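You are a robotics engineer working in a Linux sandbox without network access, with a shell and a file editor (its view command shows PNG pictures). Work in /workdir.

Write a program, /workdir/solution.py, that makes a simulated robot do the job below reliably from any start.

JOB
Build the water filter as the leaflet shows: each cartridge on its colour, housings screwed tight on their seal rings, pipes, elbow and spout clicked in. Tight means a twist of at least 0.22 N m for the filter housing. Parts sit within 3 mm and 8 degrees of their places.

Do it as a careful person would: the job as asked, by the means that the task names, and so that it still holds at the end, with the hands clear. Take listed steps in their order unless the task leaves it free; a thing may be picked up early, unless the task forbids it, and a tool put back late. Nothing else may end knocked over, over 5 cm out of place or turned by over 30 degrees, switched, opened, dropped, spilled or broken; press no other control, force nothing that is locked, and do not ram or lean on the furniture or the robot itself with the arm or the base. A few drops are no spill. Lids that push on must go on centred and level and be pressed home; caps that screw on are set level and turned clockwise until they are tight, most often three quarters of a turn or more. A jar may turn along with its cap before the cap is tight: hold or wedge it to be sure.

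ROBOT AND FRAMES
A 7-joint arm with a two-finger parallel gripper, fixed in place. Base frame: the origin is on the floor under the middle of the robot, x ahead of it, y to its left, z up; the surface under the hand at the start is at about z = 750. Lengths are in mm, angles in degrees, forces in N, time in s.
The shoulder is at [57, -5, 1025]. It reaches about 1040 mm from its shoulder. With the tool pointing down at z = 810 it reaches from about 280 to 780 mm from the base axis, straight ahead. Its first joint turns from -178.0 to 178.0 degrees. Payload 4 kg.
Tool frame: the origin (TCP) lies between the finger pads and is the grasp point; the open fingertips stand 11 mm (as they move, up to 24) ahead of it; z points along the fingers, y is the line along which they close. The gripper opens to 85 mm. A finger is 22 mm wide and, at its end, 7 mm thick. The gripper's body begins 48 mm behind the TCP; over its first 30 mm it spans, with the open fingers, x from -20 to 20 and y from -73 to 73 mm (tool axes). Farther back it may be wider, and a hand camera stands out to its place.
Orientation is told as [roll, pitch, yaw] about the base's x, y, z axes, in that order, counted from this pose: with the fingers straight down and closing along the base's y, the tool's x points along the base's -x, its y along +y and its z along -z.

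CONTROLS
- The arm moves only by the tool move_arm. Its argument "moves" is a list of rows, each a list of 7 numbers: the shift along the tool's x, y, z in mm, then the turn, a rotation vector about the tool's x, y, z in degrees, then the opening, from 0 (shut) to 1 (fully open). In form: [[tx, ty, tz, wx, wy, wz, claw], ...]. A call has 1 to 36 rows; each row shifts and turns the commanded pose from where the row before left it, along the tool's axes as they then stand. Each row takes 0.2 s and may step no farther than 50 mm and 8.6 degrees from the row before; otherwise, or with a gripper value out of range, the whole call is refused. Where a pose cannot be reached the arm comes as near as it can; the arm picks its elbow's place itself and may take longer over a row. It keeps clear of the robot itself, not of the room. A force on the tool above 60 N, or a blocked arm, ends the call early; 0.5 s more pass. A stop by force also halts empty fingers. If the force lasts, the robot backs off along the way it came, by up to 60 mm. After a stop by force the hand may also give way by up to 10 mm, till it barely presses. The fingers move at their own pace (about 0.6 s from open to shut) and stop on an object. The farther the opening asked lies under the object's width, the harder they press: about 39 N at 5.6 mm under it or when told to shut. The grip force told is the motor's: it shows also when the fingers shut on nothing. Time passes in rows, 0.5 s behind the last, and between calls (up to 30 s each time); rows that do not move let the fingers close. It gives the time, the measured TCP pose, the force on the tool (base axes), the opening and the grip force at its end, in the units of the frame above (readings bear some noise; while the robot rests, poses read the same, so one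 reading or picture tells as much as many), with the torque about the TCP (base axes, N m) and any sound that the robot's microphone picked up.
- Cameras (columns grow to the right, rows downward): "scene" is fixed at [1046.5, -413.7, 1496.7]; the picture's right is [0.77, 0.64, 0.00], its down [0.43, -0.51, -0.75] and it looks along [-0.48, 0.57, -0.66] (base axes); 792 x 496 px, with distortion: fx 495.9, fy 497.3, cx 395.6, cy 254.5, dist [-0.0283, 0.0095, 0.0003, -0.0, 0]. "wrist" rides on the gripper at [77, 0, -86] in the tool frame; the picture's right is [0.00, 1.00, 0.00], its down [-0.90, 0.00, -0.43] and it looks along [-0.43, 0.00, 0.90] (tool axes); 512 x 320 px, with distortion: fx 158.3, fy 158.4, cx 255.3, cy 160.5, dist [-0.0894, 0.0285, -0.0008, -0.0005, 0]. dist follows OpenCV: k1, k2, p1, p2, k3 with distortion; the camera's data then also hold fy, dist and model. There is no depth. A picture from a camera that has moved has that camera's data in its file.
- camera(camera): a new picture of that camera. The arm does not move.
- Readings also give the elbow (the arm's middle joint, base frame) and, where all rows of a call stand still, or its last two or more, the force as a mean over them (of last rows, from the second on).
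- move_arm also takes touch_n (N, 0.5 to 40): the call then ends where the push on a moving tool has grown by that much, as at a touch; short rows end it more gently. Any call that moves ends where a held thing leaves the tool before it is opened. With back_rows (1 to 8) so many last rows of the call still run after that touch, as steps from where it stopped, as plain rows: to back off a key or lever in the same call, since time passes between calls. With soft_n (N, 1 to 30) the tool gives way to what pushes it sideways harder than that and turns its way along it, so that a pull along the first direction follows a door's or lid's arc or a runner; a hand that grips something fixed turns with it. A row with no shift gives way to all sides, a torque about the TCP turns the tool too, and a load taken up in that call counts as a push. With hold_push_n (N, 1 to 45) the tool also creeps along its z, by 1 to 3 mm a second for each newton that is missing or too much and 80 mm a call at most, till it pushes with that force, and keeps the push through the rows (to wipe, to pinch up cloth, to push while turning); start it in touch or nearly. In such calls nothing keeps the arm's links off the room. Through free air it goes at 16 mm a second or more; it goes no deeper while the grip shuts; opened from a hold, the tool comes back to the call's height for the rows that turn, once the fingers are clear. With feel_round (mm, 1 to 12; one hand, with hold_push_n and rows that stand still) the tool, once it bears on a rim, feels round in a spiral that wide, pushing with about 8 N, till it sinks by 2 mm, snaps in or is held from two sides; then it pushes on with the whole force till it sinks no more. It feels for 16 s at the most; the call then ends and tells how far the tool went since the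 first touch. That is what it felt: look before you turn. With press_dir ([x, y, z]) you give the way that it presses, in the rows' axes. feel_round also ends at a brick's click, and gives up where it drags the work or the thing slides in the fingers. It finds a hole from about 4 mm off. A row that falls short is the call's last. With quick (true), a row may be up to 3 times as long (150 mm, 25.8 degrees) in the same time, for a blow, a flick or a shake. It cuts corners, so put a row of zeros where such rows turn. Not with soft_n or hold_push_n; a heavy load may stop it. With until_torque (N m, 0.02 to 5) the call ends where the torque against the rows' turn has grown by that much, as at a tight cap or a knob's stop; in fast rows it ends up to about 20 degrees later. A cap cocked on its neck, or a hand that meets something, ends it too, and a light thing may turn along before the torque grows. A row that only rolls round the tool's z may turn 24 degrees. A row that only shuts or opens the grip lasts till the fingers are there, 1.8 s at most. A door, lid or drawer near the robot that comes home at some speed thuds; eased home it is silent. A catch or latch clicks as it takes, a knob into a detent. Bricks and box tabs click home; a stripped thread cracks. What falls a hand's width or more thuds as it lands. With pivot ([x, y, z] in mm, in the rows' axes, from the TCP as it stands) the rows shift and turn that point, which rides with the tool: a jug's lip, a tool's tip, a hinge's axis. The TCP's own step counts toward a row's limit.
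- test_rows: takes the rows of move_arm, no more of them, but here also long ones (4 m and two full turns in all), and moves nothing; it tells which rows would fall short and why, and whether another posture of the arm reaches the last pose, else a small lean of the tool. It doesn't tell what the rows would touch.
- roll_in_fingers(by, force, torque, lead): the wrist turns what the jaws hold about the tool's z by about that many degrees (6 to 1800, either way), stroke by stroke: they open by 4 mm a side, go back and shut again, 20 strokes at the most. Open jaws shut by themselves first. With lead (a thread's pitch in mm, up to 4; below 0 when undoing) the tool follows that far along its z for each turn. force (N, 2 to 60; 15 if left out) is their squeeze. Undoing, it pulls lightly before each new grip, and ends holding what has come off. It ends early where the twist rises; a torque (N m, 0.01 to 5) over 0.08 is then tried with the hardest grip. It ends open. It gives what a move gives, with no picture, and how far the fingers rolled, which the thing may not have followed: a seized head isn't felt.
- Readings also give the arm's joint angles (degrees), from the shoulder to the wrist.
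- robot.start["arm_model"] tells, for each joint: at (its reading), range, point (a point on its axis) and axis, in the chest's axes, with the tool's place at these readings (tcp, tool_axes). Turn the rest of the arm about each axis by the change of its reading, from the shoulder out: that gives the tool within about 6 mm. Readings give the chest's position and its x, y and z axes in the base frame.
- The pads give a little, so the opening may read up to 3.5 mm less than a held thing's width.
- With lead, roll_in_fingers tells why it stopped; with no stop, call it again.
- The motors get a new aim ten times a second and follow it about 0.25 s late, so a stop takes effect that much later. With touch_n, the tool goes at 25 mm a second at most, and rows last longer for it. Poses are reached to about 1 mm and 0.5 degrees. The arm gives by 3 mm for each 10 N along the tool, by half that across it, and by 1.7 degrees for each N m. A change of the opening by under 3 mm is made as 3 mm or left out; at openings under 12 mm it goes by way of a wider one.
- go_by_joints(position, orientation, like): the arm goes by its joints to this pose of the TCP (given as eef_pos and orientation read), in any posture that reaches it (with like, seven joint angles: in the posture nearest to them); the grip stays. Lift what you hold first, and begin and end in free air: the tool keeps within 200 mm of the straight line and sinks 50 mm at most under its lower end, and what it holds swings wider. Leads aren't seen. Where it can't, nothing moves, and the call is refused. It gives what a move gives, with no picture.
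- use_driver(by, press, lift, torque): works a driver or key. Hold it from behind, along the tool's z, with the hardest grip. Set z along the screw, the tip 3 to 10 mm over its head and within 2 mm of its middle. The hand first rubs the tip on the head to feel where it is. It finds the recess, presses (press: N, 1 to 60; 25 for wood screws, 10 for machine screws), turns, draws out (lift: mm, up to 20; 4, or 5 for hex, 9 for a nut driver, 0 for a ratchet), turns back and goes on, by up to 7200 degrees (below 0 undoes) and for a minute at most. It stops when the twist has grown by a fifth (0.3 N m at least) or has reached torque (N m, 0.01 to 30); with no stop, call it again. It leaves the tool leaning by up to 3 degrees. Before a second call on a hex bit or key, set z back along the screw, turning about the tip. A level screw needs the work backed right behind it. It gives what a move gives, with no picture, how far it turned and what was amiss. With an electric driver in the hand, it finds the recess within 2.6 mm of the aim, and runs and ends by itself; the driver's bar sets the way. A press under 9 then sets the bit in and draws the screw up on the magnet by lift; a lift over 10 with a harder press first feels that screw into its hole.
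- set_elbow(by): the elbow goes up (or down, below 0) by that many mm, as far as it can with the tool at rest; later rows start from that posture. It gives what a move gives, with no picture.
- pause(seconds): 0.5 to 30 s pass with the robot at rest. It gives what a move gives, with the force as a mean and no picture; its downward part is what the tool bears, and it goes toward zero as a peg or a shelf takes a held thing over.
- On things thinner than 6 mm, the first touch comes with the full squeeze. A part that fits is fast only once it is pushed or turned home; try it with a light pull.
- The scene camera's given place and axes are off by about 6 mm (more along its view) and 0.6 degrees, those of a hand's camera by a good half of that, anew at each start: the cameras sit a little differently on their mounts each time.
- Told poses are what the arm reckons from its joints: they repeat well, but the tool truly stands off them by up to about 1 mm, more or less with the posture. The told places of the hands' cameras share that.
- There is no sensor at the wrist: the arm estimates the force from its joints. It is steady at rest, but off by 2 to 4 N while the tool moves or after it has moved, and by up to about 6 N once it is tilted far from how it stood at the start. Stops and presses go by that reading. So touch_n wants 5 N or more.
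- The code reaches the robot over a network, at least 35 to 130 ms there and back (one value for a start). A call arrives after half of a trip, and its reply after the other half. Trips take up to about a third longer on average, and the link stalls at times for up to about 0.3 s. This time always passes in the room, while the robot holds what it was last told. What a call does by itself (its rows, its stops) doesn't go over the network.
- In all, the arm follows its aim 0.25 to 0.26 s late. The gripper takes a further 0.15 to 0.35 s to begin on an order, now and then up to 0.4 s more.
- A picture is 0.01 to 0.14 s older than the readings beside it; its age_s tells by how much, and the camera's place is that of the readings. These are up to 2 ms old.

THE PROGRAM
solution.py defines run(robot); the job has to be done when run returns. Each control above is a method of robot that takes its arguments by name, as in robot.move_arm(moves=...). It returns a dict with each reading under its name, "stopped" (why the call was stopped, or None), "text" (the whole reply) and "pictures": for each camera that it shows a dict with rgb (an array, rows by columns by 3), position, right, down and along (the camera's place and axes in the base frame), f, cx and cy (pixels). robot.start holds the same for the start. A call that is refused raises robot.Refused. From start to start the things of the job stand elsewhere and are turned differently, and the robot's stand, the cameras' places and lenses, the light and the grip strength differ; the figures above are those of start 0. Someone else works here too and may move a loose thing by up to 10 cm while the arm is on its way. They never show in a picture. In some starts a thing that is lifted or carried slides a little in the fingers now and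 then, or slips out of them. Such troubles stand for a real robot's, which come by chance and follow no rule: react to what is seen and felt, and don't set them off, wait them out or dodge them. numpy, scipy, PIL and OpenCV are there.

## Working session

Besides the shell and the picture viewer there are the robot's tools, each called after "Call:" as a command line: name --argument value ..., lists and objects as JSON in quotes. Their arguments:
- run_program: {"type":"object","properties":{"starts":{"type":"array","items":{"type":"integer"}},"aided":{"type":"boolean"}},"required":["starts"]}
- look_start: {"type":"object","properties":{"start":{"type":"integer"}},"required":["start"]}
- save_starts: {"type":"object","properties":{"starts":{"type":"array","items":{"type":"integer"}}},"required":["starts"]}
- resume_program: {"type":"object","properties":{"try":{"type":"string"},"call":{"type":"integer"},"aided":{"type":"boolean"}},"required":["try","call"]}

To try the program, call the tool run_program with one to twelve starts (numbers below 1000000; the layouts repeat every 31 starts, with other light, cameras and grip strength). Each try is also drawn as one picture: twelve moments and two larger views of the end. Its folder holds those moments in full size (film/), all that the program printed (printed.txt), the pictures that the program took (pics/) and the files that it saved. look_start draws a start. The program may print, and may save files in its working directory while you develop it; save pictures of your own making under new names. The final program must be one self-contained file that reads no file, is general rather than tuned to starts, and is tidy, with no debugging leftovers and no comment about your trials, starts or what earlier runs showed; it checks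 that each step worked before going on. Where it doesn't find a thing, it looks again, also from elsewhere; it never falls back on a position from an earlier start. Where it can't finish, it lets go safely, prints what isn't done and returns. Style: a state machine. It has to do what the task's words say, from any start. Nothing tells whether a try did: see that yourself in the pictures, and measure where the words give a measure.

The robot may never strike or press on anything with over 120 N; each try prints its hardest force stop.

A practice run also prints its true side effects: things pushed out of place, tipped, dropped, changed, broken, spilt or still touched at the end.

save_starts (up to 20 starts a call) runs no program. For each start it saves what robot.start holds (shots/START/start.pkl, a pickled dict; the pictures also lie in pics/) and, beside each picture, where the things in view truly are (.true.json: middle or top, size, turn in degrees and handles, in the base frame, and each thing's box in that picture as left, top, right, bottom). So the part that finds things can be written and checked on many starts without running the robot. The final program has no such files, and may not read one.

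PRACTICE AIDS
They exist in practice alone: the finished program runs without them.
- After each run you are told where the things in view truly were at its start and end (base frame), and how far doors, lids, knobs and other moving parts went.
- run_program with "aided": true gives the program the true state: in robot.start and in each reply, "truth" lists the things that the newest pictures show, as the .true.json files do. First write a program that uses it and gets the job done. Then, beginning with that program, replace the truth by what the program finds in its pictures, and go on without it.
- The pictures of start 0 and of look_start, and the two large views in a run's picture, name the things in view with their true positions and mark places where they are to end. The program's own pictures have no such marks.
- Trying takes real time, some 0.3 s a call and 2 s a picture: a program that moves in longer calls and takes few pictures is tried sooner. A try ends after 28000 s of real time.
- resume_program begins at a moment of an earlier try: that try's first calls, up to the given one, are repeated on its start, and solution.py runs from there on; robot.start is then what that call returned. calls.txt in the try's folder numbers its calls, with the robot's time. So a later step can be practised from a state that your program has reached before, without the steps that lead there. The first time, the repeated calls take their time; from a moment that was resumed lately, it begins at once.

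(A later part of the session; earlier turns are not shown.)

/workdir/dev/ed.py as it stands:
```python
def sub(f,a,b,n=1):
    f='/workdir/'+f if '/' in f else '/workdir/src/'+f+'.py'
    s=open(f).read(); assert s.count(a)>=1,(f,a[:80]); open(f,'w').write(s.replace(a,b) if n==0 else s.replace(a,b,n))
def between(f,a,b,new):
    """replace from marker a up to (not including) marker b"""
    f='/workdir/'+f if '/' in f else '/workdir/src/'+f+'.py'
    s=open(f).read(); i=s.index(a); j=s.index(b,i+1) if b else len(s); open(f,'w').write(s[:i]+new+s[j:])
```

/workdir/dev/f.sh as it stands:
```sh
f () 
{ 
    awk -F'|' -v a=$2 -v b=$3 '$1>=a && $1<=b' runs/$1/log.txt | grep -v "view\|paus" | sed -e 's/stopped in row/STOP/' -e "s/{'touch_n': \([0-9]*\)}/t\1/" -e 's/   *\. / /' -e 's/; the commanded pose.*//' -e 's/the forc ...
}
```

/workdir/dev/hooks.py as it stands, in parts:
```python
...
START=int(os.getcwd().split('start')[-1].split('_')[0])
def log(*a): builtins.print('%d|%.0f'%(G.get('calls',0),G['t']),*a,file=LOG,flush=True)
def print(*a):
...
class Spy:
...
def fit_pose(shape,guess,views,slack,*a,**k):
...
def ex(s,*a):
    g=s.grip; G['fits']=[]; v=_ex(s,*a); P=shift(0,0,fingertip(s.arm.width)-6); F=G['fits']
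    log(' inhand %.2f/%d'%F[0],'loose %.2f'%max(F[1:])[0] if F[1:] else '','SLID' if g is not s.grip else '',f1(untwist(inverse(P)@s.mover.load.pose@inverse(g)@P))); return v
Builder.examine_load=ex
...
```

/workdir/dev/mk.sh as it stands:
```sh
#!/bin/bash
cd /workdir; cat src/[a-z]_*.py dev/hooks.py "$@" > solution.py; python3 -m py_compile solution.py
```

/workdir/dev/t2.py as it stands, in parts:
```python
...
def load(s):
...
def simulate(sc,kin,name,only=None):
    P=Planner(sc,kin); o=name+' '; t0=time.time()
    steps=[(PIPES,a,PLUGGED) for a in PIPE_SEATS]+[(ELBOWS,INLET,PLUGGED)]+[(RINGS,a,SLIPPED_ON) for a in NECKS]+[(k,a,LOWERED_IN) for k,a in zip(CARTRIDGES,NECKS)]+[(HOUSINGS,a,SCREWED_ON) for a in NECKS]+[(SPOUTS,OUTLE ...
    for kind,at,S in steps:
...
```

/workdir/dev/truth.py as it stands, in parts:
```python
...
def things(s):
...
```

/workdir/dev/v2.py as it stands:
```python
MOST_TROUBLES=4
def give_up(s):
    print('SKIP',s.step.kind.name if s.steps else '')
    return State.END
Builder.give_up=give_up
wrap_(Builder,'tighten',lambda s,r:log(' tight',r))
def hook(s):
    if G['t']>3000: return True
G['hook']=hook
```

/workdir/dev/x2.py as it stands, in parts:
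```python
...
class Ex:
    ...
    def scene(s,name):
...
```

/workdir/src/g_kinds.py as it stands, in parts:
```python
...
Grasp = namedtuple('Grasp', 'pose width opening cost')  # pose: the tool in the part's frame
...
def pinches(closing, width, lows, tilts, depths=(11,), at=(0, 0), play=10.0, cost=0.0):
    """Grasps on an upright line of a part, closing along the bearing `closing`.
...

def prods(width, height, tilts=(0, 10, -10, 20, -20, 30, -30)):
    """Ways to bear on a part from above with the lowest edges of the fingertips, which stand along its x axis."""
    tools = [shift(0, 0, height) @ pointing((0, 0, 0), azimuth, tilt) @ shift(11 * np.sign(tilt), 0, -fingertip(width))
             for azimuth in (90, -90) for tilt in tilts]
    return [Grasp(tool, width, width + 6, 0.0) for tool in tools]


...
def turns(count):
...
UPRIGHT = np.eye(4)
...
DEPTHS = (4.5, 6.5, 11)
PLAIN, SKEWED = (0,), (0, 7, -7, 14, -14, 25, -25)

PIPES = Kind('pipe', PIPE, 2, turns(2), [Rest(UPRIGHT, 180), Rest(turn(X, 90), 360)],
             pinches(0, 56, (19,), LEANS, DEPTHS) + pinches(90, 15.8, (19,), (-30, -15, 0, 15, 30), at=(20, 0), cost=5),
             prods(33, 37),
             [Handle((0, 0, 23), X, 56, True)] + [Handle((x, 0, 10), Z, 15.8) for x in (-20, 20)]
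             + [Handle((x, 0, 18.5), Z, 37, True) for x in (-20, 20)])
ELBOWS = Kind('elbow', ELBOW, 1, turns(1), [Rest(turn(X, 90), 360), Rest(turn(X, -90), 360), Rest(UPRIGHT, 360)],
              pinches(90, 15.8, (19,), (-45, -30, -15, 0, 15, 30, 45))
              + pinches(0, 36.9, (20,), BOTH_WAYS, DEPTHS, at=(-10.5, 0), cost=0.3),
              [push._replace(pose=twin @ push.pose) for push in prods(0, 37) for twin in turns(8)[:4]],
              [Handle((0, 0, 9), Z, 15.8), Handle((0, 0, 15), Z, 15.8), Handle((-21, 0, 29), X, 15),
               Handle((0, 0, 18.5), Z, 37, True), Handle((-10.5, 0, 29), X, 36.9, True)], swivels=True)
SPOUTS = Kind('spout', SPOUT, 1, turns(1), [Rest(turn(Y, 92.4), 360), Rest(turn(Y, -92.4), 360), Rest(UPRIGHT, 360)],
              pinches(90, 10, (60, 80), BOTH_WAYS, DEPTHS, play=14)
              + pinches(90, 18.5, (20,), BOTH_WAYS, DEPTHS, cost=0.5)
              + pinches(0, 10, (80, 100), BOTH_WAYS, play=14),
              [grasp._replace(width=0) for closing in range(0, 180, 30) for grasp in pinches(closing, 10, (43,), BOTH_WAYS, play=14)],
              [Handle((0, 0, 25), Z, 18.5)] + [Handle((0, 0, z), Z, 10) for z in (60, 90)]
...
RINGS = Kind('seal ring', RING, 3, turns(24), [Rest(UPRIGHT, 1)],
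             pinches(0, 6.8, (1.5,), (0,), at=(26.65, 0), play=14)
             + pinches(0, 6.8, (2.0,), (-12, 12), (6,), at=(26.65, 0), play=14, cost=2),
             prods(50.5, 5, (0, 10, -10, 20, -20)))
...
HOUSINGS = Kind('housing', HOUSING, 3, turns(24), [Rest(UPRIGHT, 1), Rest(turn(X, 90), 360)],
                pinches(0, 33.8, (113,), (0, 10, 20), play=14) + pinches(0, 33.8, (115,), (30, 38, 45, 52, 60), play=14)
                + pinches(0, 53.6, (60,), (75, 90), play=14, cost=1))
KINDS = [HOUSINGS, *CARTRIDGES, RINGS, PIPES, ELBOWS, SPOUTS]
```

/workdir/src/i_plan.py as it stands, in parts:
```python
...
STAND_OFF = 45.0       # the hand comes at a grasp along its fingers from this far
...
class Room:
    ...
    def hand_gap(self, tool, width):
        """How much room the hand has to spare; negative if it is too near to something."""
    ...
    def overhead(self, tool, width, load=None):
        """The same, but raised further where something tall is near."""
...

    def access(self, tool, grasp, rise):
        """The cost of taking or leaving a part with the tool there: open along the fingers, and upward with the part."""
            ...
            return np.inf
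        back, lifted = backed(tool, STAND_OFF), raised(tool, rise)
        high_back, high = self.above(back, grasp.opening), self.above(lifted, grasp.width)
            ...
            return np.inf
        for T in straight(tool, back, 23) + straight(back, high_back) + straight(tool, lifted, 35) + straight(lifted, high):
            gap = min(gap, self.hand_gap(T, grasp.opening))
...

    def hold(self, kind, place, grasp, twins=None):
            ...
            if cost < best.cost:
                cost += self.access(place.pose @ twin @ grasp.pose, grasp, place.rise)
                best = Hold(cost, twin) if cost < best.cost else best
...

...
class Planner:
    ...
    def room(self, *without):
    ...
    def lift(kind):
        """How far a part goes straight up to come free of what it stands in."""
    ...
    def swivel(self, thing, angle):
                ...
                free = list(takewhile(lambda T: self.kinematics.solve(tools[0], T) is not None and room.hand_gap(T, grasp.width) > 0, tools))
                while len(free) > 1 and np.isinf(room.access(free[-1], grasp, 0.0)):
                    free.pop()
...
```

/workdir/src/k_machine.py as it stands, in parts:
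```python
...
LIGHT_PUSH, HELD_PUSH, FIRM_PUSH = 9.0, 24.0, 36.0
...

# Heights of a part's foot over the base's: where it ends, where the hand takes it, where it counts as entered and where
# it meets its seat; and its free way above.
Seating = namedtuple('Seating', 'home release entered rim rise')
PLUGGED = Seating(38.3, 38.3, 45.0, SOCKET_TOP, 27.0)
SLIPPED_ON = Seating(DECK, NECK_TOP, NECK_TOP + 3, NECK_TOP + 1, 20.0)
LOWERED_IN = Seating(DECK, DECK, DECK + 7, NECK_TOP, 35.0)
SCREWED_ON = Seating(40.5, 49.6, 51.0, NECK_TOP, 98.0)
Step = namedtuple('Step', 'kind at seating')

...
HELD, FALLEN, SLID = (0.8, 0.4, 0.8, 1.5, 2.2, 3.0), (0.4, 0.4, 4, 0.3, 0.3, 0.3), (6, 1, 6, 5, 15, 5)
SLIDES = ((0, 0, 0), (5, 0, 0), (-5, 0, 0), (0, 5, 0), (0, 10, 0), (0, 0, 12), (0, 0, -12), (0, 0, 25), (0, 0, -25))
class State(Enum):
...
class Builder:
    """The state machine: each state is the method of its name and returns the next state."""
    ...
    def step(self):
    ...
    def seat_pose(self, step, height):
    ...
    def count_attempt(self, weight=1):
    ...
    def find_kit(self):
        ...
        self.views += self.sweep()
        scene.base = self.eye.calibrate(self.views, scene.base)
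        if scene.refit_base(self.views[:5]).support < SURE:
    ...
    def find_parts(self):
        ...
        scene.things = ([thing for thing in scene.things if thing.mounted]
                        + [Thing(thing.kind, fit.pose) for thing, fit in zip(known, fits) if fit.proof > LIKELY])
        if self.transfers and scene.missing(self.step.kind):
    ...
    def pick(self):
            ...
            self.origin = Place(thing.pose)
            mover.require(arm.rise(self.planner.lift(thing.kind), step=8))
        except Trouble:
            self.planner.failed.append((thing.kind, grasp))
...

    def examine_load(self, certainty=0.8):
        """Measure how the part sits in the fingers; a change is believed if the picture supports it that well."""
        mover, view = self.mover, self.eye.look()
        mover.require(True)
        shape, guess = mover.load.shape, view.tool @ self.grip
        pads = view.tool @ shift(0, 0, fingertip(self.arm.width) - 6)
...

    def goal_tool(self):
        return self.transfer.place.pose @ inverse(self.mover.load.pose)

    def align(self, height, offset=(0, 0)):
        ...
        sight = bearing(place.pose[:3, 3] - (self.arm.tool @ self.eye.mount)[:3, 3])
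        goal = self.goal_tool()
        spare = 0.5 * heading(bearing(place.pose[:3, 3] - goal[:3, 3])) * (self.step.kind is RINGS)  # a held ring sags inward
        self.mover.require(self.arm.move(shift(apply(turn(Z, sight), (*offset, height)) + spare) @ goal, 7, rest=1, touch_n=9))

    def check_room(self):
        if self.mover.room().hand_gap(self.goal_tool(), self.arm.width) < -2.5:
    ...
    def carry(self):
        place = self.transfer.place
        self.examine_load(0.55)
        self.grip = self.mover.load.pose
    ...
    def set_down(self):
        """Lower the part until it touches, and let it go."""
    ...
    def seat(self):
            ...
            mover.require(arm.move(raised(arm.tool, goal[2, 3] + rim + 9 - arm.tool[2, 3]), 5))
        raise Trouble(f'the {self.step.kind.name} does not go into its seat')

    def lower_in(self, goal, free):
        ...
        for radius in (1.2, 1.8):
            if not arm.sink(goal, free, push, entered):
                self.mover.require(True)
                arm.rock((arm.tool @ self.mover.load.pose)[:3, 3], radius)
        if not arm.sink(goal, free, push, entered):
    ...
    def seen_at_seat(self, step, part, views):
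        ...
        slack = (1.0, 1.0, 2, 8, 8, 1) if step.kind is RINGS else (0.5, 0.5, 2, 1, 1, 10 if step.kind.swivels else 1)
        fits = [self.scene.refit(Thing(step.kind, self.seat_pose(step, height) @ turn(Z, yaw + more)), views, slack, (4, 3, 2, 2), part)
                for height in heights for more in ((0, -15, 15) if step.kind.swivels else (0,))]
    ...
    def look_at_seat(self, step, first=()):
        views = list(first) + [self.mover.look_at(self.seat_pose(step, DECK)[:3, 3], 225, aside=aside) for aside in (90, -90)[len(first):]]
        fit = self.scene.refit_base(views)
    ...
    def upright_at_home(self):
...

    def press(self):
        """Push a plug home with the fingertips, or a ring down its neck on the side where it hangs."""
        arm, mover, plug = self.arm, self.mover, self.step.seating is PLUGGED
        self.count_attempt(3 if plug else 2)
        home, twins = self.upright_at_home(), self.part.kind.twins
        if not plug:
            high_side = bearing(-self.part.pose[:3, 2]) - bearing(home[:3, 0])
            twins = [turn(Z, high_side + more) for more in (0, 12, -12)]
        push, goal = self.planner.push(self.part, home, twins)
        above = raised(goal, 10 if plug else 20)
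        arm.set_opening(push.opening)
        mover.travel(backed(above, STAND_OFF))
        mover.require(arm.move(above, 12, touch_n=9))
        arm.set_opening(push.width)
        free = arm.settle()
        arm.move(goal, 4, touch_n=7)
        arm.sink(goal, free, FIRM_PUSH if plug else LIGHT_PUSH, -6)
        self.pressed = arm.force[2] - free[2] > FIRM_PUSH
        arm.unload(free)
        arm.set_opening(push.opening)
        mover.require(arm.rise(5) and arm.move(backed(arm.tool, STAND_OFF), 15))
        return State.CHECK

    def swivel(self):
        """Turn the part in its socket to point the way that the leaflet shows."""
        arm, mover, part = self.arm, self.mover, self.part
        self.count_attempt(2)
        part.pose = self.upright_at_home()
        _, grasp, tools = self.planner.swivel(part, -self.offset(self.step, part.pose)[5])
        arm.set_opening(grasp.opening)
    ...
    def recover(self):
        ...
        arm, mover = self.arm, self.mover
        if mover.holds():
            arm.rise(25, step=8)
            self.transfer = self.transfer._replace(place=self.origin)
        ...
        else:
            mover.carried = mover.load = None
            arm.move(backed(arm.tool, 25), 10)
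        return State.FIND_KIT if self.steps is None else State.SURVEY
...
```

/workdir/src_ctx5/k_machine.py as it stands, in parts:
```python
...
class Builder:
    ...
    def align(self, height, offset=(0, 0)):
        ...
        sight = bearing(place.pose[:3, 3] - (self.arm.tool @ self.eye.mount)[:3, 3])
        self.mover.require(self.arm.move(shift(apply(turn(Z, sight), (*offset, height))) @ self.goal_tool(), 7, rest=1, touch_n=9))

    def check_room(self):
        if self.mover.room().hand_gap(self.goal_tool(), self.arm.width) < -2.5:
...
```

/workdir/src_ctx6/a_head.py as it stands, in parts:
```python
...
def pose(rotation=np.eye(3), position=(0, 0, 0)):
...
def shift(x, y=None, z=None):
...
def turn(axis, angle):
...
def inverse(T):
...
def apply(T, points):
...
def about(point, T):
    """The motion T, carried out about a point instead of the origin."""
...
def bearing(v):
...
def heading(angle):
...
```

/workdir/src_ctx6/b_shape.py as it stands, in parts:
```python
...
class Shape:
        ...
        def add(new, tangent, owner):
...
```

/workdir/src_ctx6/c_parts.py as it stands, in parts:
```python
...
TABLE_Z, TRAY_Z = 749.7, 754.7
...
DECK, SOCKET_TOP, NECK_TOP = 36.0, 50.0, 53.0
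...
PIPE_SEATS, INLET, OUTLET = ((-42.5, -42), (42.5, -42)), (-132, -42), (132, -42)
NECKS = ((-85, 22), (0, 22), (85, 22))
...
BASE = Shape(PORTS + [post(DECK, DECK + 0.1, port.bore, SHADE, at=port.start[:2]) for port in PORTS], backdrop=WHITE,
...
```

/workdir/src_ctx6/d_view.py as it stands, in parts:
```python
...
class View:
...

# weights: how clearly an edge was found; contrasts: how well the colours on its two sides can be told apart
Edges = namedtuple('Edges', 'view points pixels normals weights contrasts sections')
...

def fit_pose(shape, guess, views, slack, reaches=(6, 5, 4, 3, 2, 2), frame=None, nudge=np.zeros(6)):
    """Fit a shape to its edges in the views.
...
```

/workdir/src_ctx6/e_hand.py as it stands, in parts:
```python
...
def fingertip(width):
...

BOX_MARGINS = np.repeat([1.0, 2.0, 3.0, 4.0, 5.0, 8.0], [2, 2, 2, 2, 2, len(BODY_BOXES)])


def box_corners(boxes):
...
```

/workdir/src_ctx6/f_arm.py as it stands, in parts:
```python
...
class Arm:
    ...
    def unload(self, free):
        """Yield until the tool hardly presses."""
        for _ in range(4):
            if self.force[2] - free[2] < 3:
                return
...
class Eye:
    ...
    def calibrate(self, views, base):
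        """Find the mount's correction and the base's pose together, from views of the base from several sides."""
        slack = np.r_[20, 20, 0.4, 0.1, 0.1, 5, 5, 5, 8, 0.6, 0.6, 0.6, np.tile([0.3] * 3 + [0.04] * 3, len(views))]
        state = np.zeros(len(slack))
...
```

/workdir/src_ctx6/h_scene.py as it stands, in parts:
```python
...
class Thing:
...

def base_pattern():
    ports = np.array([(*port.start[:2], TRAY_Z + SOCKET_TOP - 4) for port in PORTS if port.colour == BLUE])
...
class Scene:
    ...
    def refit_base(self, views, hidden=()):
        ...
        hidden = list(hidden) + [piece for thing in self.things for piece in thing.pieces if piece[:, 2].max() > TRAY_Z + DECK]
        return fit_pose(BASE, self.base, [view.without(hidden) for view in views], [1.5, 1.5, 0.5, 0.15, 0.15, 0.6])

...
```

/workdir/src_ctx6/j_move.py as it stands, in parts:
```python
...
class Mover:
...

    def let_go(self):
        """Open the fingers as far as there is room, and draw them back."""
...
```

View /workdir/dev/z.png

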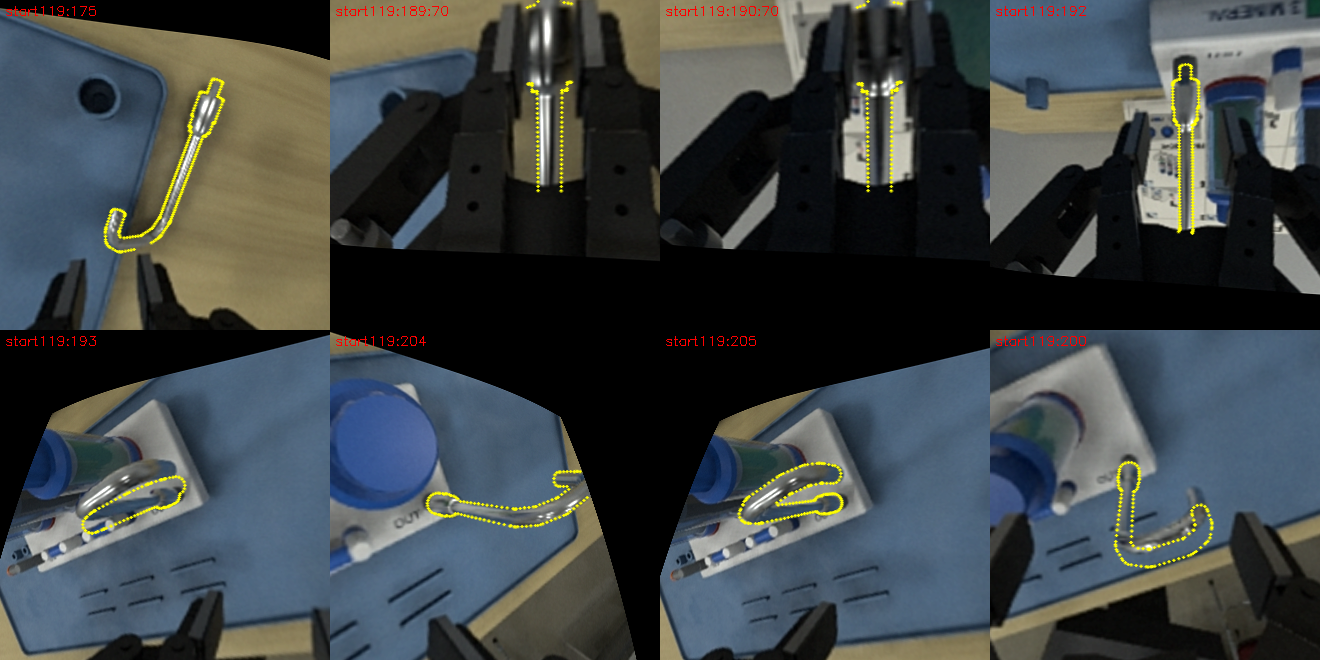

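```bash
cd /workdir && . dev/f.sh; for n in $(grep "PRINT.*seal ring slipped" runs/017_start119/log.txt | cut -d'|' -f1); do f 017_start119 $((n-7)) $n 120 | grep -v base; echo; done; for r in 115 119; do grep -v "   \. \|view" runs/017_start$r/log.txt | grep " SCREW\|tight\|NEXT_STEP 1[012]" | cut -d' ' -f1-3 | tr '\n' ';'; echo; done
```

```text
363  inhand 0.96/90   [0.2 -0.5 0.5 -1.2 1.6 -0.6]
364 move 2 t9 p [465.7 369.5 837.9] F [1.5 0.5 -0.2] Mz 0.19 w 6.5   
366 move 3  p [466.0 369.5 834.9] F [1.1 0.4 -0.0] Mz 0.07 w 6.5   
367 move 3  p [465.6 369.7 833.3] F [0.7 0.8 2.3] Mz 0.16 w 6.5   
368 move 3  p [465.4 369.9 831.1] F [-1.7 2.3 3.9] Mz 0.20 w 0.0 STOP 3: the held thing left the tool
369 move 3  p [465.4 369.9 831.0] F [-2.5 -1.2 5.4] Mz 0.20 w 0.0   
370 move 3  p [464.9 369.9 831.1] F [0.6 1.2 2.2] Mz 0.20 w 0.0   
370 PRINT SEAT: the seal ring slipped out of the fingers
370 RECOVER 4 seal ring real 566

420 move 6 t15 p [311.9 279.3 834.1] F [1.4 -1.6 -0.2] Mz 0.15 w 20.9   
422  measure seal ring 0.99/329 moved [0.0 -0.1 -0.0] at [290.2 295.5 766.2] up [-0.0, 0.0, 1.0]
422  near 0.98/128 [-0.3 -0.2 -0.3]
423 move 1  p [309.7 277.3 803.8] F [-0.2 -0.9 -0.8] Mz 0.15 w 20.9   
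424 move 3 t9 p [309.2 277.0 789.3] F [0.2 -0.2 -0.2] Mz 0.14 w 20.9   
425 move 1  p [309.4 278.2 790.2] F [-0.0 0.1 0.1] Mz 0.21 w 6.5   
426 move 2  p [309.4 278.1 790.2] F [0.3 0.6 0.7] Mz 0.21 w 6.5   
427 move 3  p [309.5 277.6 810.1] F [-1.3 -1.8 -0.3] Mz 0.03 w 0.0 STOP 3: the held thing left the tool
427 PRINT PICK: the seal ring slipped out of the fingers
427 RECOVER 5 seal ring real 628

480  inhand 0.97/89   [-0.0 -1.6 0.6 -4.7 -2.5 1.9]
481 move 5  p [278.9 245.5 929.6] F [-0.3 -1.1 1.2] Mz 0.09 w 6.5   
482 move 24  p [526.0 309.6 924.6] F [0.3 -0.5 2.2] Mz 0.26 w 6.5   
483 move 5 t15 p [525.9 309.6 850.8] F [-0.8 1.0 -0.1] Mz 0.17 w 6.5   
483 SEAT 5 seal ring real 687
485  inhand 0.97/89   [0.1 -0.4 0.4 -2.2 -0.1 -0.5]
486 move 3 t9 p [526.8 307.0 842.5] F [-0.8 0.2 0.0] Mz 0.19 w 0.0   
486 PRINT SEAT: the seal ring slipped out of the fingers
486 RECOVER 5 seal ring real 689

535|770 SCREW 9;577|888  tight;584|896 NEXT_STEP 10;630|952 SCREW 10;680|1077  tight;689|1086 NEXT_STEP 11;736|1143 SCREW 11;790|1263  tight;791|1266 PRINT SCREW:;823|1299 NEXT_STEP 11;829|1307 SCREW 11;848|1335  tight;855|1342 NEXT_STEP 12;
743|1020 SCREW 9;778|1091  tight;785|1097 NEXT_STEP 10;827|1144 SCREW 10;857|1207  tight;864|1215 NEXT_STEP 11;909|1266 SCREW 11;938|1330  tight;945|1337 NEXT_STEP 12;996|1410 NEXT_STEP 12;1082|1536 NEXT_STEP 12;1120|1591 NEXT_STEP 12;1158|1648 NEXT_STEP 12;
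```

```bash
cd /workdir && cat > /tmp/e1.py <<'EOF'
exec(open('/workdir/dev/ed.py').read())
# base stands level on the tray
sub('h_scene','''def base_pattern():''','''def on_tray(T):
    """The level pose on the tray's floor that is nearest to T."""
    return shift(*T[:2, 3], TRAY_Z) @ turn(Z, bearing(T[:3, 0]))


def base_pattern():''')
sub('h_scene',"fit_pose(BASE, self.base, [view.without(hidden) for view in views], [1.5, 1.5, 0.5, 0.15, 0.15, 0.6])","fit_pose(BASE, on_tray(self.base), [view.without(hidden) for view in views], [1.5, 1.5, 0.4, 0.15, 0.15, 0.6])")
sub('k_machine',"self.eye.calibrate(self.views, scene.base)","self.eye.calibrate(self.views, on_tray(scene.base))")
sub('f_arm',"np.r_[20, 20, 0.4, 0.1, 0.1,","np.r_[20, 20, 0.1, 0.05, 0.05,")
sub('f_arm',"if self.force[2] - free[2] < 3:","if abs(self.force[2] - free[2]) < 3:")
sub('f_arm',"Yield until the tool hardly presses.","Yield until the tool hardly presses or pulls.")
# own part in the hand's way
between('i_plan',"    def access(","        back, lifted",'''    def access(self, shape, tool, grasp, rise):
        """The cost of taking or leaving a part with the tool there: open along the fingers, and upward with the part."""
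        gap = self.hand_gap(tool, grasp.opening)
        if gap < 0:
            return np.inf
''')
sub('i_plan','''        for T in straight(tool, back, 23) + straight(back, high_back) +''','''        own, boxes = apply(tool @ inverse(grasp.pose), shape.skin), hand_boxes(grasp.opening)
        for T in [tool] + straight(tool, back, 23) + straight(back, raised(high_back, 40), 30):
            if (box_distance(boxes, apply(inverse(T), own)) < OWN_MARGINS).any():
                return np.inf
        for T in straight(tool, back, 23) + straight(back, high_back) +''')
sub('i_plan',"self.access(place.pose @ twin","self.access(kind.shape, place.pose @ twin")
sub('i_plan',"room.access(free[-1]","room.access(thing.kind.shape, free[-1]")
sub('e_hand',"len(BODY_BOXES)])\n","len(BODY_BOXES)])\nOWN_MARGINS = np.repeat([-0.5, 5.0], [10, len(BODY_BOXES)])  # toward the part that the hand comes for\n")
# ring
sub('g_kinds',"return [Grasp(tool, width, width + 6, 0.0) for tool in tools]","return [Grasp(tool, width, width + 6 * (width > 0), 0.0) for tool in tools]")
sub('g_kinds','''def prods(width, height, tilts=(0, 10, -10, 20, -20, 30, -30)):
    """Ways to bear on a part from above with the lowest edges of the fingertips, which stand along its x axis."""
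    tools = [shift(0, 0, height) @ pointing((0, 0, 0), azimuth, tilt) @ shift(11 * np.sign(tilt), 0, -fingertip(width))
             for azimuth in (90, -90) for tilt in tilts]''','''def prods(width, point, line=0, tilts=(0, 10, -10, 20, -20, 30, -30)):
    """Ways to bear on a point from above with the lowest edges of the fingertips, which run along the bearing `line`."""
    tools = [pointing(point, line + side, tilt) @ shift(11 * np.sign(tilt), 0, -fingertip(width)) for side in (90, -90) for tilt in tilts]''')
sub('g_kinds',"prods(33, 37),","prods(33, (0, 0, 37)),")
sub('g_kinds',"[push._replace(pose=twin @ push.pose) for push in prods(0, 37) for twin in turns(8)[:4]]","[push for line in (0, 45, 90, 135) for push in prods(0, (0, 0, 37), line)]")
between('g_kinds',"             pinches(0, 6.8, (1.5,)","CARTRIDGES",'''             pinches(0, 6.8, (0.7,), (0,), at=RING_WALL, play=14)
             + pinches(0, 6.8, (1.3,), (0,), at=RING_WALL, play=14, cost=0.5)
             + pinches(0, 6.8, (2.0,), (-12, 12), (6,), at=RING_WALL, play=14, cost=2),
             prods(0, (32.2, 0, 13), 0, (0, 10, -10, 20, -20)) + prods(0, (25.6, 0, 13), 90, (10, -10)) + prods(0, (26.3, 0, 13), 90, (20, -20)))
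''')
sub('g_kinds',"PLAIN, SKEWED =","RING_WALL = (26.65, 0)\nPLAIN, SKEWED =")
between('k_machine',"# Heights of a part's foot","Step = ",'''# Heights of a part's foot over the base's: where it ends, where the hand takes it, where it counts as entered and where
# it meets its seat; its free way above; and how it is held out. A ring is held out with its far side dipped.
Seating = namedtuple('Seating', 'home release entered rim rise poise', defaults=[UPRIGHT])
PLUGGED = Seating(38.3, 38.3, 45.0, SOCKET_TOP, 27.0)
SLIPPED_ON = Seating(DECK, NECK_TOP + 0.5, NECK_TOP + 3.5, NECK_TOP + 3, 20.0, about((*RING_WALL, 0), turn(Y, -3)) @ shift(-0.4, 0, 0))
LOWERED_IN = Seating(DECK, DECK, DECK + 7, NECK_TOP, 35.0)
SCREWED_ON = Seating(40.5, 49.6, 51.4, NECK_TOP, 98.0)
''')
sub('k_machine','''        return self.transfer.place.pose @ inverse(self.mover.load.pose)''','''        place = self.transfer.place
        return place.pose @ (self.step.seating.poise if place.seat else UPRIGHT) @ inverse(self.mover.load.pose)''')
between('k_machine',"        goal = self.goal_tool()\n        spare","    def check_room",'''        self.mover.require(self.arm.move(shift(apply(turn(Z, sight), (*offset, height))) @ self.goal_tool(), 7, rest=1, touch_n=9))

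''')
between('k_machine',"    def press(self):","    def swivel(self)",'''    def press(self):
        """Push a plug home with the fingertips, or wipe a ring off the rim of its neck on the side where it hangs."""
        arm, mover, plug = self.arm, self.mover, self.step.seating is PLUGGED
        self.count_attempt(3 if plug else 2)
        home, twins = self.upright_at_home(), self.part.kind.twins
        high_side = bearing(-self.part.pose[:3, 2])
        if not plug:
            twins = [turn(Z, high_side + more - bearing(home[:3, 0])) for more in (0, 12, -12)]
        push, goal = self.planner.push(self.part, home, twins)
        inward = shift(0 * X if plug else -4 * heading(high_side))
        above = inward @ raised(goal, 12)
        arm.set_opening(push.opening)
        mover.travel(backed(above, STAND_OFF))
        mover.require(arm.move(above, 12, touch_n=9))
        arm.set_opening(push.width)
        free = arm.settle()
        if plug:
            arm.move(goal, 4, touch_n=7)
        else:
            arm.move(inward @ raised(goal, 5.5), 3, rest=1, touch_n=9)
            arm.move(shift(0.4 * inward[:3, 3] / 4) @ raised(goal, 4.5), 1, rest=1)
        arm.sink(goal, free, FIRM_PUSH if plug else LIGHT_PUSH, -6 if plug else -1)
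        self.pressed = arm.force[2] - free[2] > FIRM_PUSH
        arm.unload(free)
        arm.set_opening(push.opening)
        mover.require(arm.rise(5 if plug else 15) and arm.move(backed(arm.tool, STAND_OFF), 15))
        return State.CHECK

''')
# lifting that gives in to a part that holds fast
sub('j_move','''    def let_go(self):''','''    def lift(self, height):
        """Lift the part straight up; tells whether it came free, and stops pulling if it holds fast."""
        arm, free = self.arm, self.arm.force
        stuck = not arm.rise(height, step=5, touch_n=11) and arm.force[2] < free[2] - 5
        self.require(True)
        if stuck:
            arm.unload(free)
        return not stuck

    def let_go(self):''')
sub('k_machine','''            mover.require(arm.rise(self.planner.lift(thing.kind), step=8))
''','''            if not mover.lift(self.planner.lift(thing.kind)):
                raise Trouble(f'the {thing.kind.name} holds fast')
''')
between('k_machine',"            mover.require(True)\n            if seated:","        raise Trouble(f'the {self.step.kind.name} does not go",'''            if seated or not mover.holds() or not mover.lift(goal[2, 3] + rim + 9 - arm.aim[2, 3]):
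                mover.let_go()
                return State.CHECK
''')
sub('k_machine','''            if not arm.sink(goal, free, push, entered):
                self.mover.require(True)
''','''            if not arm.sink(goal, free, push, entered) and self.mover.holds():
''')
between('k_machine',"        if mover.holds():\n            arm.rise(25","        else:\n            mover.carried = mover.load",'''        if mover.holds() and mover.lift(max(25.0, self.goal_tool()[2, 3] + self.transfer.place.rise - arm.aim[2, 3])):
            self.transfer = self.transfer._replace(place=self.origin)
            mover.travel(raised(self.goal_tool(), self.origin.rise))
            self.set_down()
        elif mover.holds():
            mover.let_go()
''')
# slides are confirmed before another background
between('k_machine',"    def examine_load","    def goal_tool",'''    def fit_load(self, view, grip, slack=HELD, **options):
        pads = view.tool @ shift(0, 0, fingertip(view.width) - 6)
        return fit_pose(self.mover.load.shape, view.tool @ grip, [view], slack, frame=pads, **options)

    def slid_grip(self, view):
        """The best fit of the part if it has slid in the fingers."""
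        guess = view.tool @ self.grip
        fallen = [fit_pose(self.mover.load.shape, raised(guess, -drop), [view], FALLEN, NEAR) for drop in (6, 12, 18, 26)]
        turned = [self.fit_load(view, self.grip, SLID, nudge=np.array([x, 0, z, 0, tilt, 0])) for x, z, tilt in SLIDES]
        return max(fallen + turned, key=lambda each: each.support)

    def examine_load(self, certainty=0.8):
        """Measure how the part sits in the fingers; a change is believed if the picture supports it that well.

        A slide must show again from higher up, before another background.
        """
        mover, view = self.mover, self.eye.look()
        mover.require(True)
        fit = self.fit_load(view, self.grip, reaches=NEAR)

        def believed():
            return fit.support > certainty and np.linalg.norm((fit.pose - view.tool @ self.grip)[:3, 3]) < 3.5 / certainty ** 2

        if fit.support < 0.8 or not believed():
            slid = self.slid_grip(view)
            if slid.support > max(fit.support + 0.15, certainty):
                grip = inverse(view.tool) @ slid.pose
                mover.lift(30)
                view = self.eye.look()
                fit, again = (self.fit_load(view, each, reaches=NEAR) for each in (self.grip, grip))
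                if again.support > max(fit.support + 0.1, certainty - 0.1):
                    fit, self.grip = again, inverse(view.tool) @ again.pose
                    mover.load = mover.load._replace(pose=self.grip)
        if believed():
            mover.load = mover.load._replace(pose=inverse(view.tool) @ fit.pose)
        mover.carried.pose = view.tool @ mover.load.pose
        return view

''')
sub('d_view',"def fit_pose(shape, guess, views, slack, reaches=(6, 5, 4, 3, 2, 2),","def fit_pose(shape, guess, views, slack, reaches=FAR,")
sub('d_view',"# weights: how clearly","FAR, NEAR = (6, 5, 4, 3, 2, 2), (4, 3, 2, 2)  # how many pixels away the edges are sought, round after round\n\n# weights: how clearly")
sub('h_scene',"reaches=(6, 5, 4, 3, 2, 2)","reaches=FAR")
sub('k_machine',"slack, (4, 3, 2, 2), part","slack, NEAR, part")
sub('k_machine','''        views = list(first) + [self.mover.look_at(self.seat_pose(step, DECK)[:3, 3], 225, aside=aside) for aside in (90, -90)[len(first):]]''','''        seat, height = self.seat_pose(step, DECK)[:3, 3], 290 if step.kind is SPOUTS else 225
        views = list(first) + [self.mover.look_at(seat, height, aside=aside) for aside in (90, -90)[len(first):]]''')
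sub('k_machine',"for thing, fit in zip(known, fits) if fit.proof > LIKELY])","for thing, fit in zip(known, fits) if fit.proof > 0.36])")
sub('dev/hooks.py'," inhand %.2f/%d'%F[0],'loose %.2f'%max(F[1:])[0] if F[1:] else ''," ," inhand %.2f/%d'%F[0],'loose %.2f'%max(F[1:14])[0] if F[1:] else '','again %.2f %.2f'%(F[14][0],F[15][0]) if F[14:] else '',")
EOF
python3 /tmp/e1.py && (python3 dev/t2.py 1 3 5 6 14 > /tmp/a.txt & python3 dev/t2.py 16 20 22 24 26 > /tmp/b.txt; wait; cat /tmp/a.txt /tmp/b.txt)
```

```text
L1 elb-park(10.8 w15 9>9) elb(5.0 w36 59>30) spo-park(17.0 w10 23>23 t15) spo(8.4 w18 32>60 t11) t16:sw-135(w10 l28) t1:sw-23(w10 l15)  t90
L3 pip-park(8.3 w37 15>3 t16) pip(3.6 w56 45>44) elb(10.4 w36 36>59 t14) t13:sw-165(w15 l16) spo(6.7 w10 33>59 t10) t3:sw29(w10 l0)  t99
L5 pip-park(9.0 w56 0>0 t9) pip(4.0 w56 59>30) elb-park(9.6 w37 15>10 t8) elb(4.4 w36 59>30)  t75
L6 elb(9.9 w36 53>44) t18:sw-165(w15 l25) spo-park(10.0 w18 16>12 t18) spo(4.6 w18 62>30 t14)  t96
L14 pip-park(8.4 w37 15>6 t14) pip(3.6 w56 45>44) elb(9.2 w36 51>44) t3:sw149(w36 l14) spo(6.4 w10 27>59 t10) t4:sw29(w10 l0)  t81
L16 pip(6.0 w15 15>15) elb-park(13.4 w15 6>6) elb(7.9 w36 44>44) t0:sw-89(w15 l0) spo-park(16.1 w18 18>18 t28) spo(7.5 w10 32>59 t12) t3:sw29(w10 l0)  t93
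L20 elb-park(14.6 w36 15>15) elb(7.7 w36 59>30) t0:sw-29(w15 l0) spo(7.6 w18 33>59 t14) t6:sw89(w10 l0)  t71
L22 elb-park(13.2 w36 7>0 t8) elb(7.8 w36 45>44) t0:sw-89(w15 l0) sea(2.8 w6 0>0) spo-park(14.8 w10 38>38 t12) spo(7.4 w10 32>59 t11) t3:sw29(w10 l14)  t69
L24 elb-park(13.8 w15 19>19) elb(7.9 w36 44>44) t0:sw-89(w15 l0) spo-park(15.8 w11 48>48 t13) spo(7.5 w10 32>59 t12) t3:sw29(w10 l0)  t78
L26 min-park(4.4 w38 0>0 t16) pip(1.4 w56 30>30) elb-park(10.5 w37 15>12) elb(4.6 w36 59>30) spo-park(12.9 w16 2>2 t33) spo(7.4 w10 32>59 t13) t2:sw29(w10 l0)  t121
```

```bash
cd /workdir && cat > /tmp/e1.py <<'EOF'
exec(open('/workdir/dev/ed.py').read())
between('i_plan',"        own, boxes = apply","        for T in straight(tool, back, 23) + straight(back, high_back) +",'''        way_in = [tool] + straight(tool, back, 23) + straight(back, raised(high_back, 40), 30)
        own = np.vstack([apply(inverse(T) @ tool @ inverse(grasp.pose), shape.skin[::3]) for T in way_in])
        if (box_distance(hand_boxes(grasp.opening), own[own[:, 2] < fingertip(grasp.opening)]) < OWN_MARGINS).any():
            return np.inf
''')
EOF
python3 /tmp/e1.py; cat > dev/vr.py <<'EOF'
# resume variant: needs FROM=(run, pickle name), optional FIRST (state name), UNTIL (number of done steps)
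def run(robot):
    d=pickle.load(open('/workdir/runs/%s/v/%s.pkl'%FROM,'rb')); s0=pickle.load(open('/workdir/shots/%d/start.pkl'%(START%31),'rb'))
    sp=Spy(robot); sp.start={**s0,**robot.pause(seconds=0.5),'pictures':s0['pictures']}
    b=G['B']=Builder(sp); b.arm.kinematics.__dict__=d['kin']; b.eye.told_mount,b.eye.correction=d['told_mount'],d['correction']; b.eye.whites[:]=[d['white']]*9
    b.arm.opening=b.arm.width
    sc=b.scene; sc.base,sc.tray,sc.leaflet,sc.ground=d['base'],d['tray'],d['leaflet'],d['ground']; sc.things=[Thing(KINDS[k],T,m) for k,T,m in d['things']]
    order=[KINDS[k] for k in pickle.load(open('/workdir/runs/%s/v/step0.pkl'%FROM[0],'rb'))['order']][6:9]
    st=([Step(PIPES,at,PLUGGED) for at in PIPE_SEATS]+[Step(ELBOWS,INLET,PLUGGED)]+[Step(RINGS,at,SLIPPED_ON) for at in NECKS]+[Step(k,at,LOWERED_IN) for k,at in zip(order,NECKS)]+[Step(HOUSINGS,at,SCREWED_ON) for at in NECKS]+[Step(SPOUTS,OUTLET,PLUGGED)])
    b.done=[(s,sc.things[i]) for s,i in zip(st,d['done'])]; b.steps=st[len(b.done):]
    def first():
        if 'prep' in globals(): return prep(b)
        return State.NEXT_STEP
    b.find_kit=first
    G['hook']=lambda s:len(s.done)>=UNTIL or G['t']>TMAX
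    try: b.run()
    except Exception: log(traceback.format_exc()); builtins.print(traceback.format_exc()[-600:])
    builtins.print('done %d t=%d real=%d'%(len(b.done),G['t'],time.time()-G['t0']),' | '.join(G['tr']))
UNTIL,TMAX=14,9999
def in_seat(b):
    b.part=b.scene.loose(b.step.kind)[0]; b.part.pose=b.seat_pose(b.step,b.step.seating.home); return State.CHECK
EOF
cat > /tmp/v.py <<'EOF'
FROM=('017_start109','step5'); UNTIL=6; prep=in_seat
EOF
dev/mk.sh dev/v2.py dev/vr.py /tmp/v.py; time python3 dev/t2.py 5 24; sed -n 388,392p runs/017_start109/calls.txt | cut -c1-100
```

```text
L5 pip-park(9.0 w56 0>0) pip(4.0 w56 59>30) elb-park(9.6 w37 15>10) elb(4.4 w36 59>30)  t53
L24 elb-park(13.8 w15 19>19) elb(7.9 w36 44>44) t0:sw-89(w15 l0) spo-park(15.8 w11 48>48 t8) spo(7.5 w10 32>59) t2:sw29(w10 l0)  t52
388 552.1 s move_arm
389 553.1 s pause
390 553.2 s camera
391 555.1 s move_arm
392 557.9 s move_arm
real	1m45.566s
user	1m44.068s
sys	0m1.445s
```

Call:
resume_program --try "017_start109" --call 389

```text
start 109: the program ran to its end; ended at 583 s after 26 calls; force stops 0; side effects: none; picture: runs/018_start109/film.png
truly, at the start (base frame, mm): filter base middle [639.0, 299.0, 781.0], turned -45.0 degrees; seal ring middle [467.0, 262.0, 766.0], turned -45.0 degrees; sediment cartridge middle [445.0, 344.0, 805.0], turned 47.0 degrees; seal ring middle [534.0, 194.0, 766.0], turned -45.0 degrees; carbon cartridge middle [406.0, 485.0, 805.0], turned 131.0 degrees; seal ring middle [601.0, 127.0, 766.0], turned -45.0 degrees; mineral cartridge middle [359.0, 323.0, 805.0], turned 130.0 degrees; filter housing middle [796.0, 132.0, 818.0], turned 165.0 degrees; filter housing middle [735.0, -54.0, 818.0], turned 30.0 degrees; filter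 housing middle [709.0, 66.0, 818.0], turned -112.0 degrees; link pipe middle [571.0, 588.0, 768.0], turned 3.0 degrees; link pipe middle [264.0, 350.0, 771.0], turned 41.0 degrees; inlet elbow middle [364.0, 569.0, 765.0], turned 93.0 degrees; filter spout middle [899.0, 76.0, 763.0], turned -102.0 degrees; filter kit tray middle [596.0, 257.0, 770.0], turned -45.0 degrees
truly, at the end (base frame, mm): filter base middle [639.0, 299.0, 781.0], turned -45.0 degrees; seal ring middle [654.0, 315.0, 793.0], turned -66.0 degrees; sediment cartridge middle [446.0, 344.0, 805.0], turned 47.0 degrees; seal ring middle [594.0, 376.0, 793.0], turned -67.0 degrees; carbon cartridge middle [406.0, 485.0, 805.0], turned 131.0 degrees; seal ring middle [715.0, 255.0, 793.0], turned -24.0 degrees; mineral cartridge middle [359.0, 323.0, 805.0], turned 130.0 degrees; filter housing middle [796.0, 131.0, 818.0], turned 165.0 degrees; filter housing middle [735.0, -54.0, 818.0], turned 30.0 degrees; filter housing middle [709.0, 66.0, 818.0], turned -112.0 degrees; link pipe middle [639.0, 239.0, 811.0], turned -45.0 degrees; link pipe middle [579.0, 299.0, 811.0], turned -45.0 degrees; inlet elbow middle [509.0, 370.0, 812.0], turned -47.0 degrees; filter spout middle [899.0, 76.0, 763.0], turned -102.0 degrees; filter kit tray middle [596.0, 257.0, 770.0], turned -45.0 degrees; filter leaflet middle [820.0, 450.0, 883.0], turned -45.0 degrees
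done 6 t=582 real=534
```

```bash
cd /workdir && cat > dev/vf.py <<'EOF'
# focused tests, chosen by START//3100: 1 spout only, 2 cartridge drops, 3 housing drops, 4 plug drops, 5 rings only, 6 ring drops
MODE=START//3100; RNG=np.random.default_rng(START)
_fk=Builder.find_kit
def fk(s):
    r=_fk(s)
    keep={1:[12],2:[6,7,8],3:[9,10],4:[0,1,2,12],5:[3,4,5],6:[3,4,5]}.get(MODE)
    if keep:
        if MODE==1:
            ph=[apply(s.seat_pose(st,st.seating.home),st.kind.shape.skin) for st in s.steps[:3]+s.steps[9:12]]; fx=Scene.fixtures
            s.scene.fixtures=lambda:fx(s.scene)+ph
        s.steps=[s.steps[k] for k in keep]; G['n_steps']=len(keep)
    return r
Builder.find_kit=fk
if MODE: G['hook']=lambda s:not s.steps or G['t']>1500
_tr=Mover.travel
def tr(s,target):
    b=G['B']; key=len(b.done)
    if MODE in(2,3,4,6) and s.load and G['state']=='carry' and key not in G.setdefault('dropped',set()):
        G['dropped'].add(key); share=RNG.choice([0,0.3,0.6,1.0]); room=s.room(); log('DROP',share)
        if share==1: _tr(s,target)
        else:
            s.arm.move(room.overhead(s.arm.tool,s.arm.width,s.load),25)
            if share: _tr(s,room.overhead(shift(share*(target-s.arm.tool)[:3,3]*[1,1,0])@s.arm.tool,s.arm.width,s.load))
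        s.arm.set_opening(s.arm.width+12); s.arm.move(raised(s.arm.tool,25)); s.arm.set_opening(0); s.require(True)
    return _tr(s,target)
Mover.travel=tr
EOF
dev/mk.sh dev/v2.py dev/vf.py
```

```text
(no output)
```

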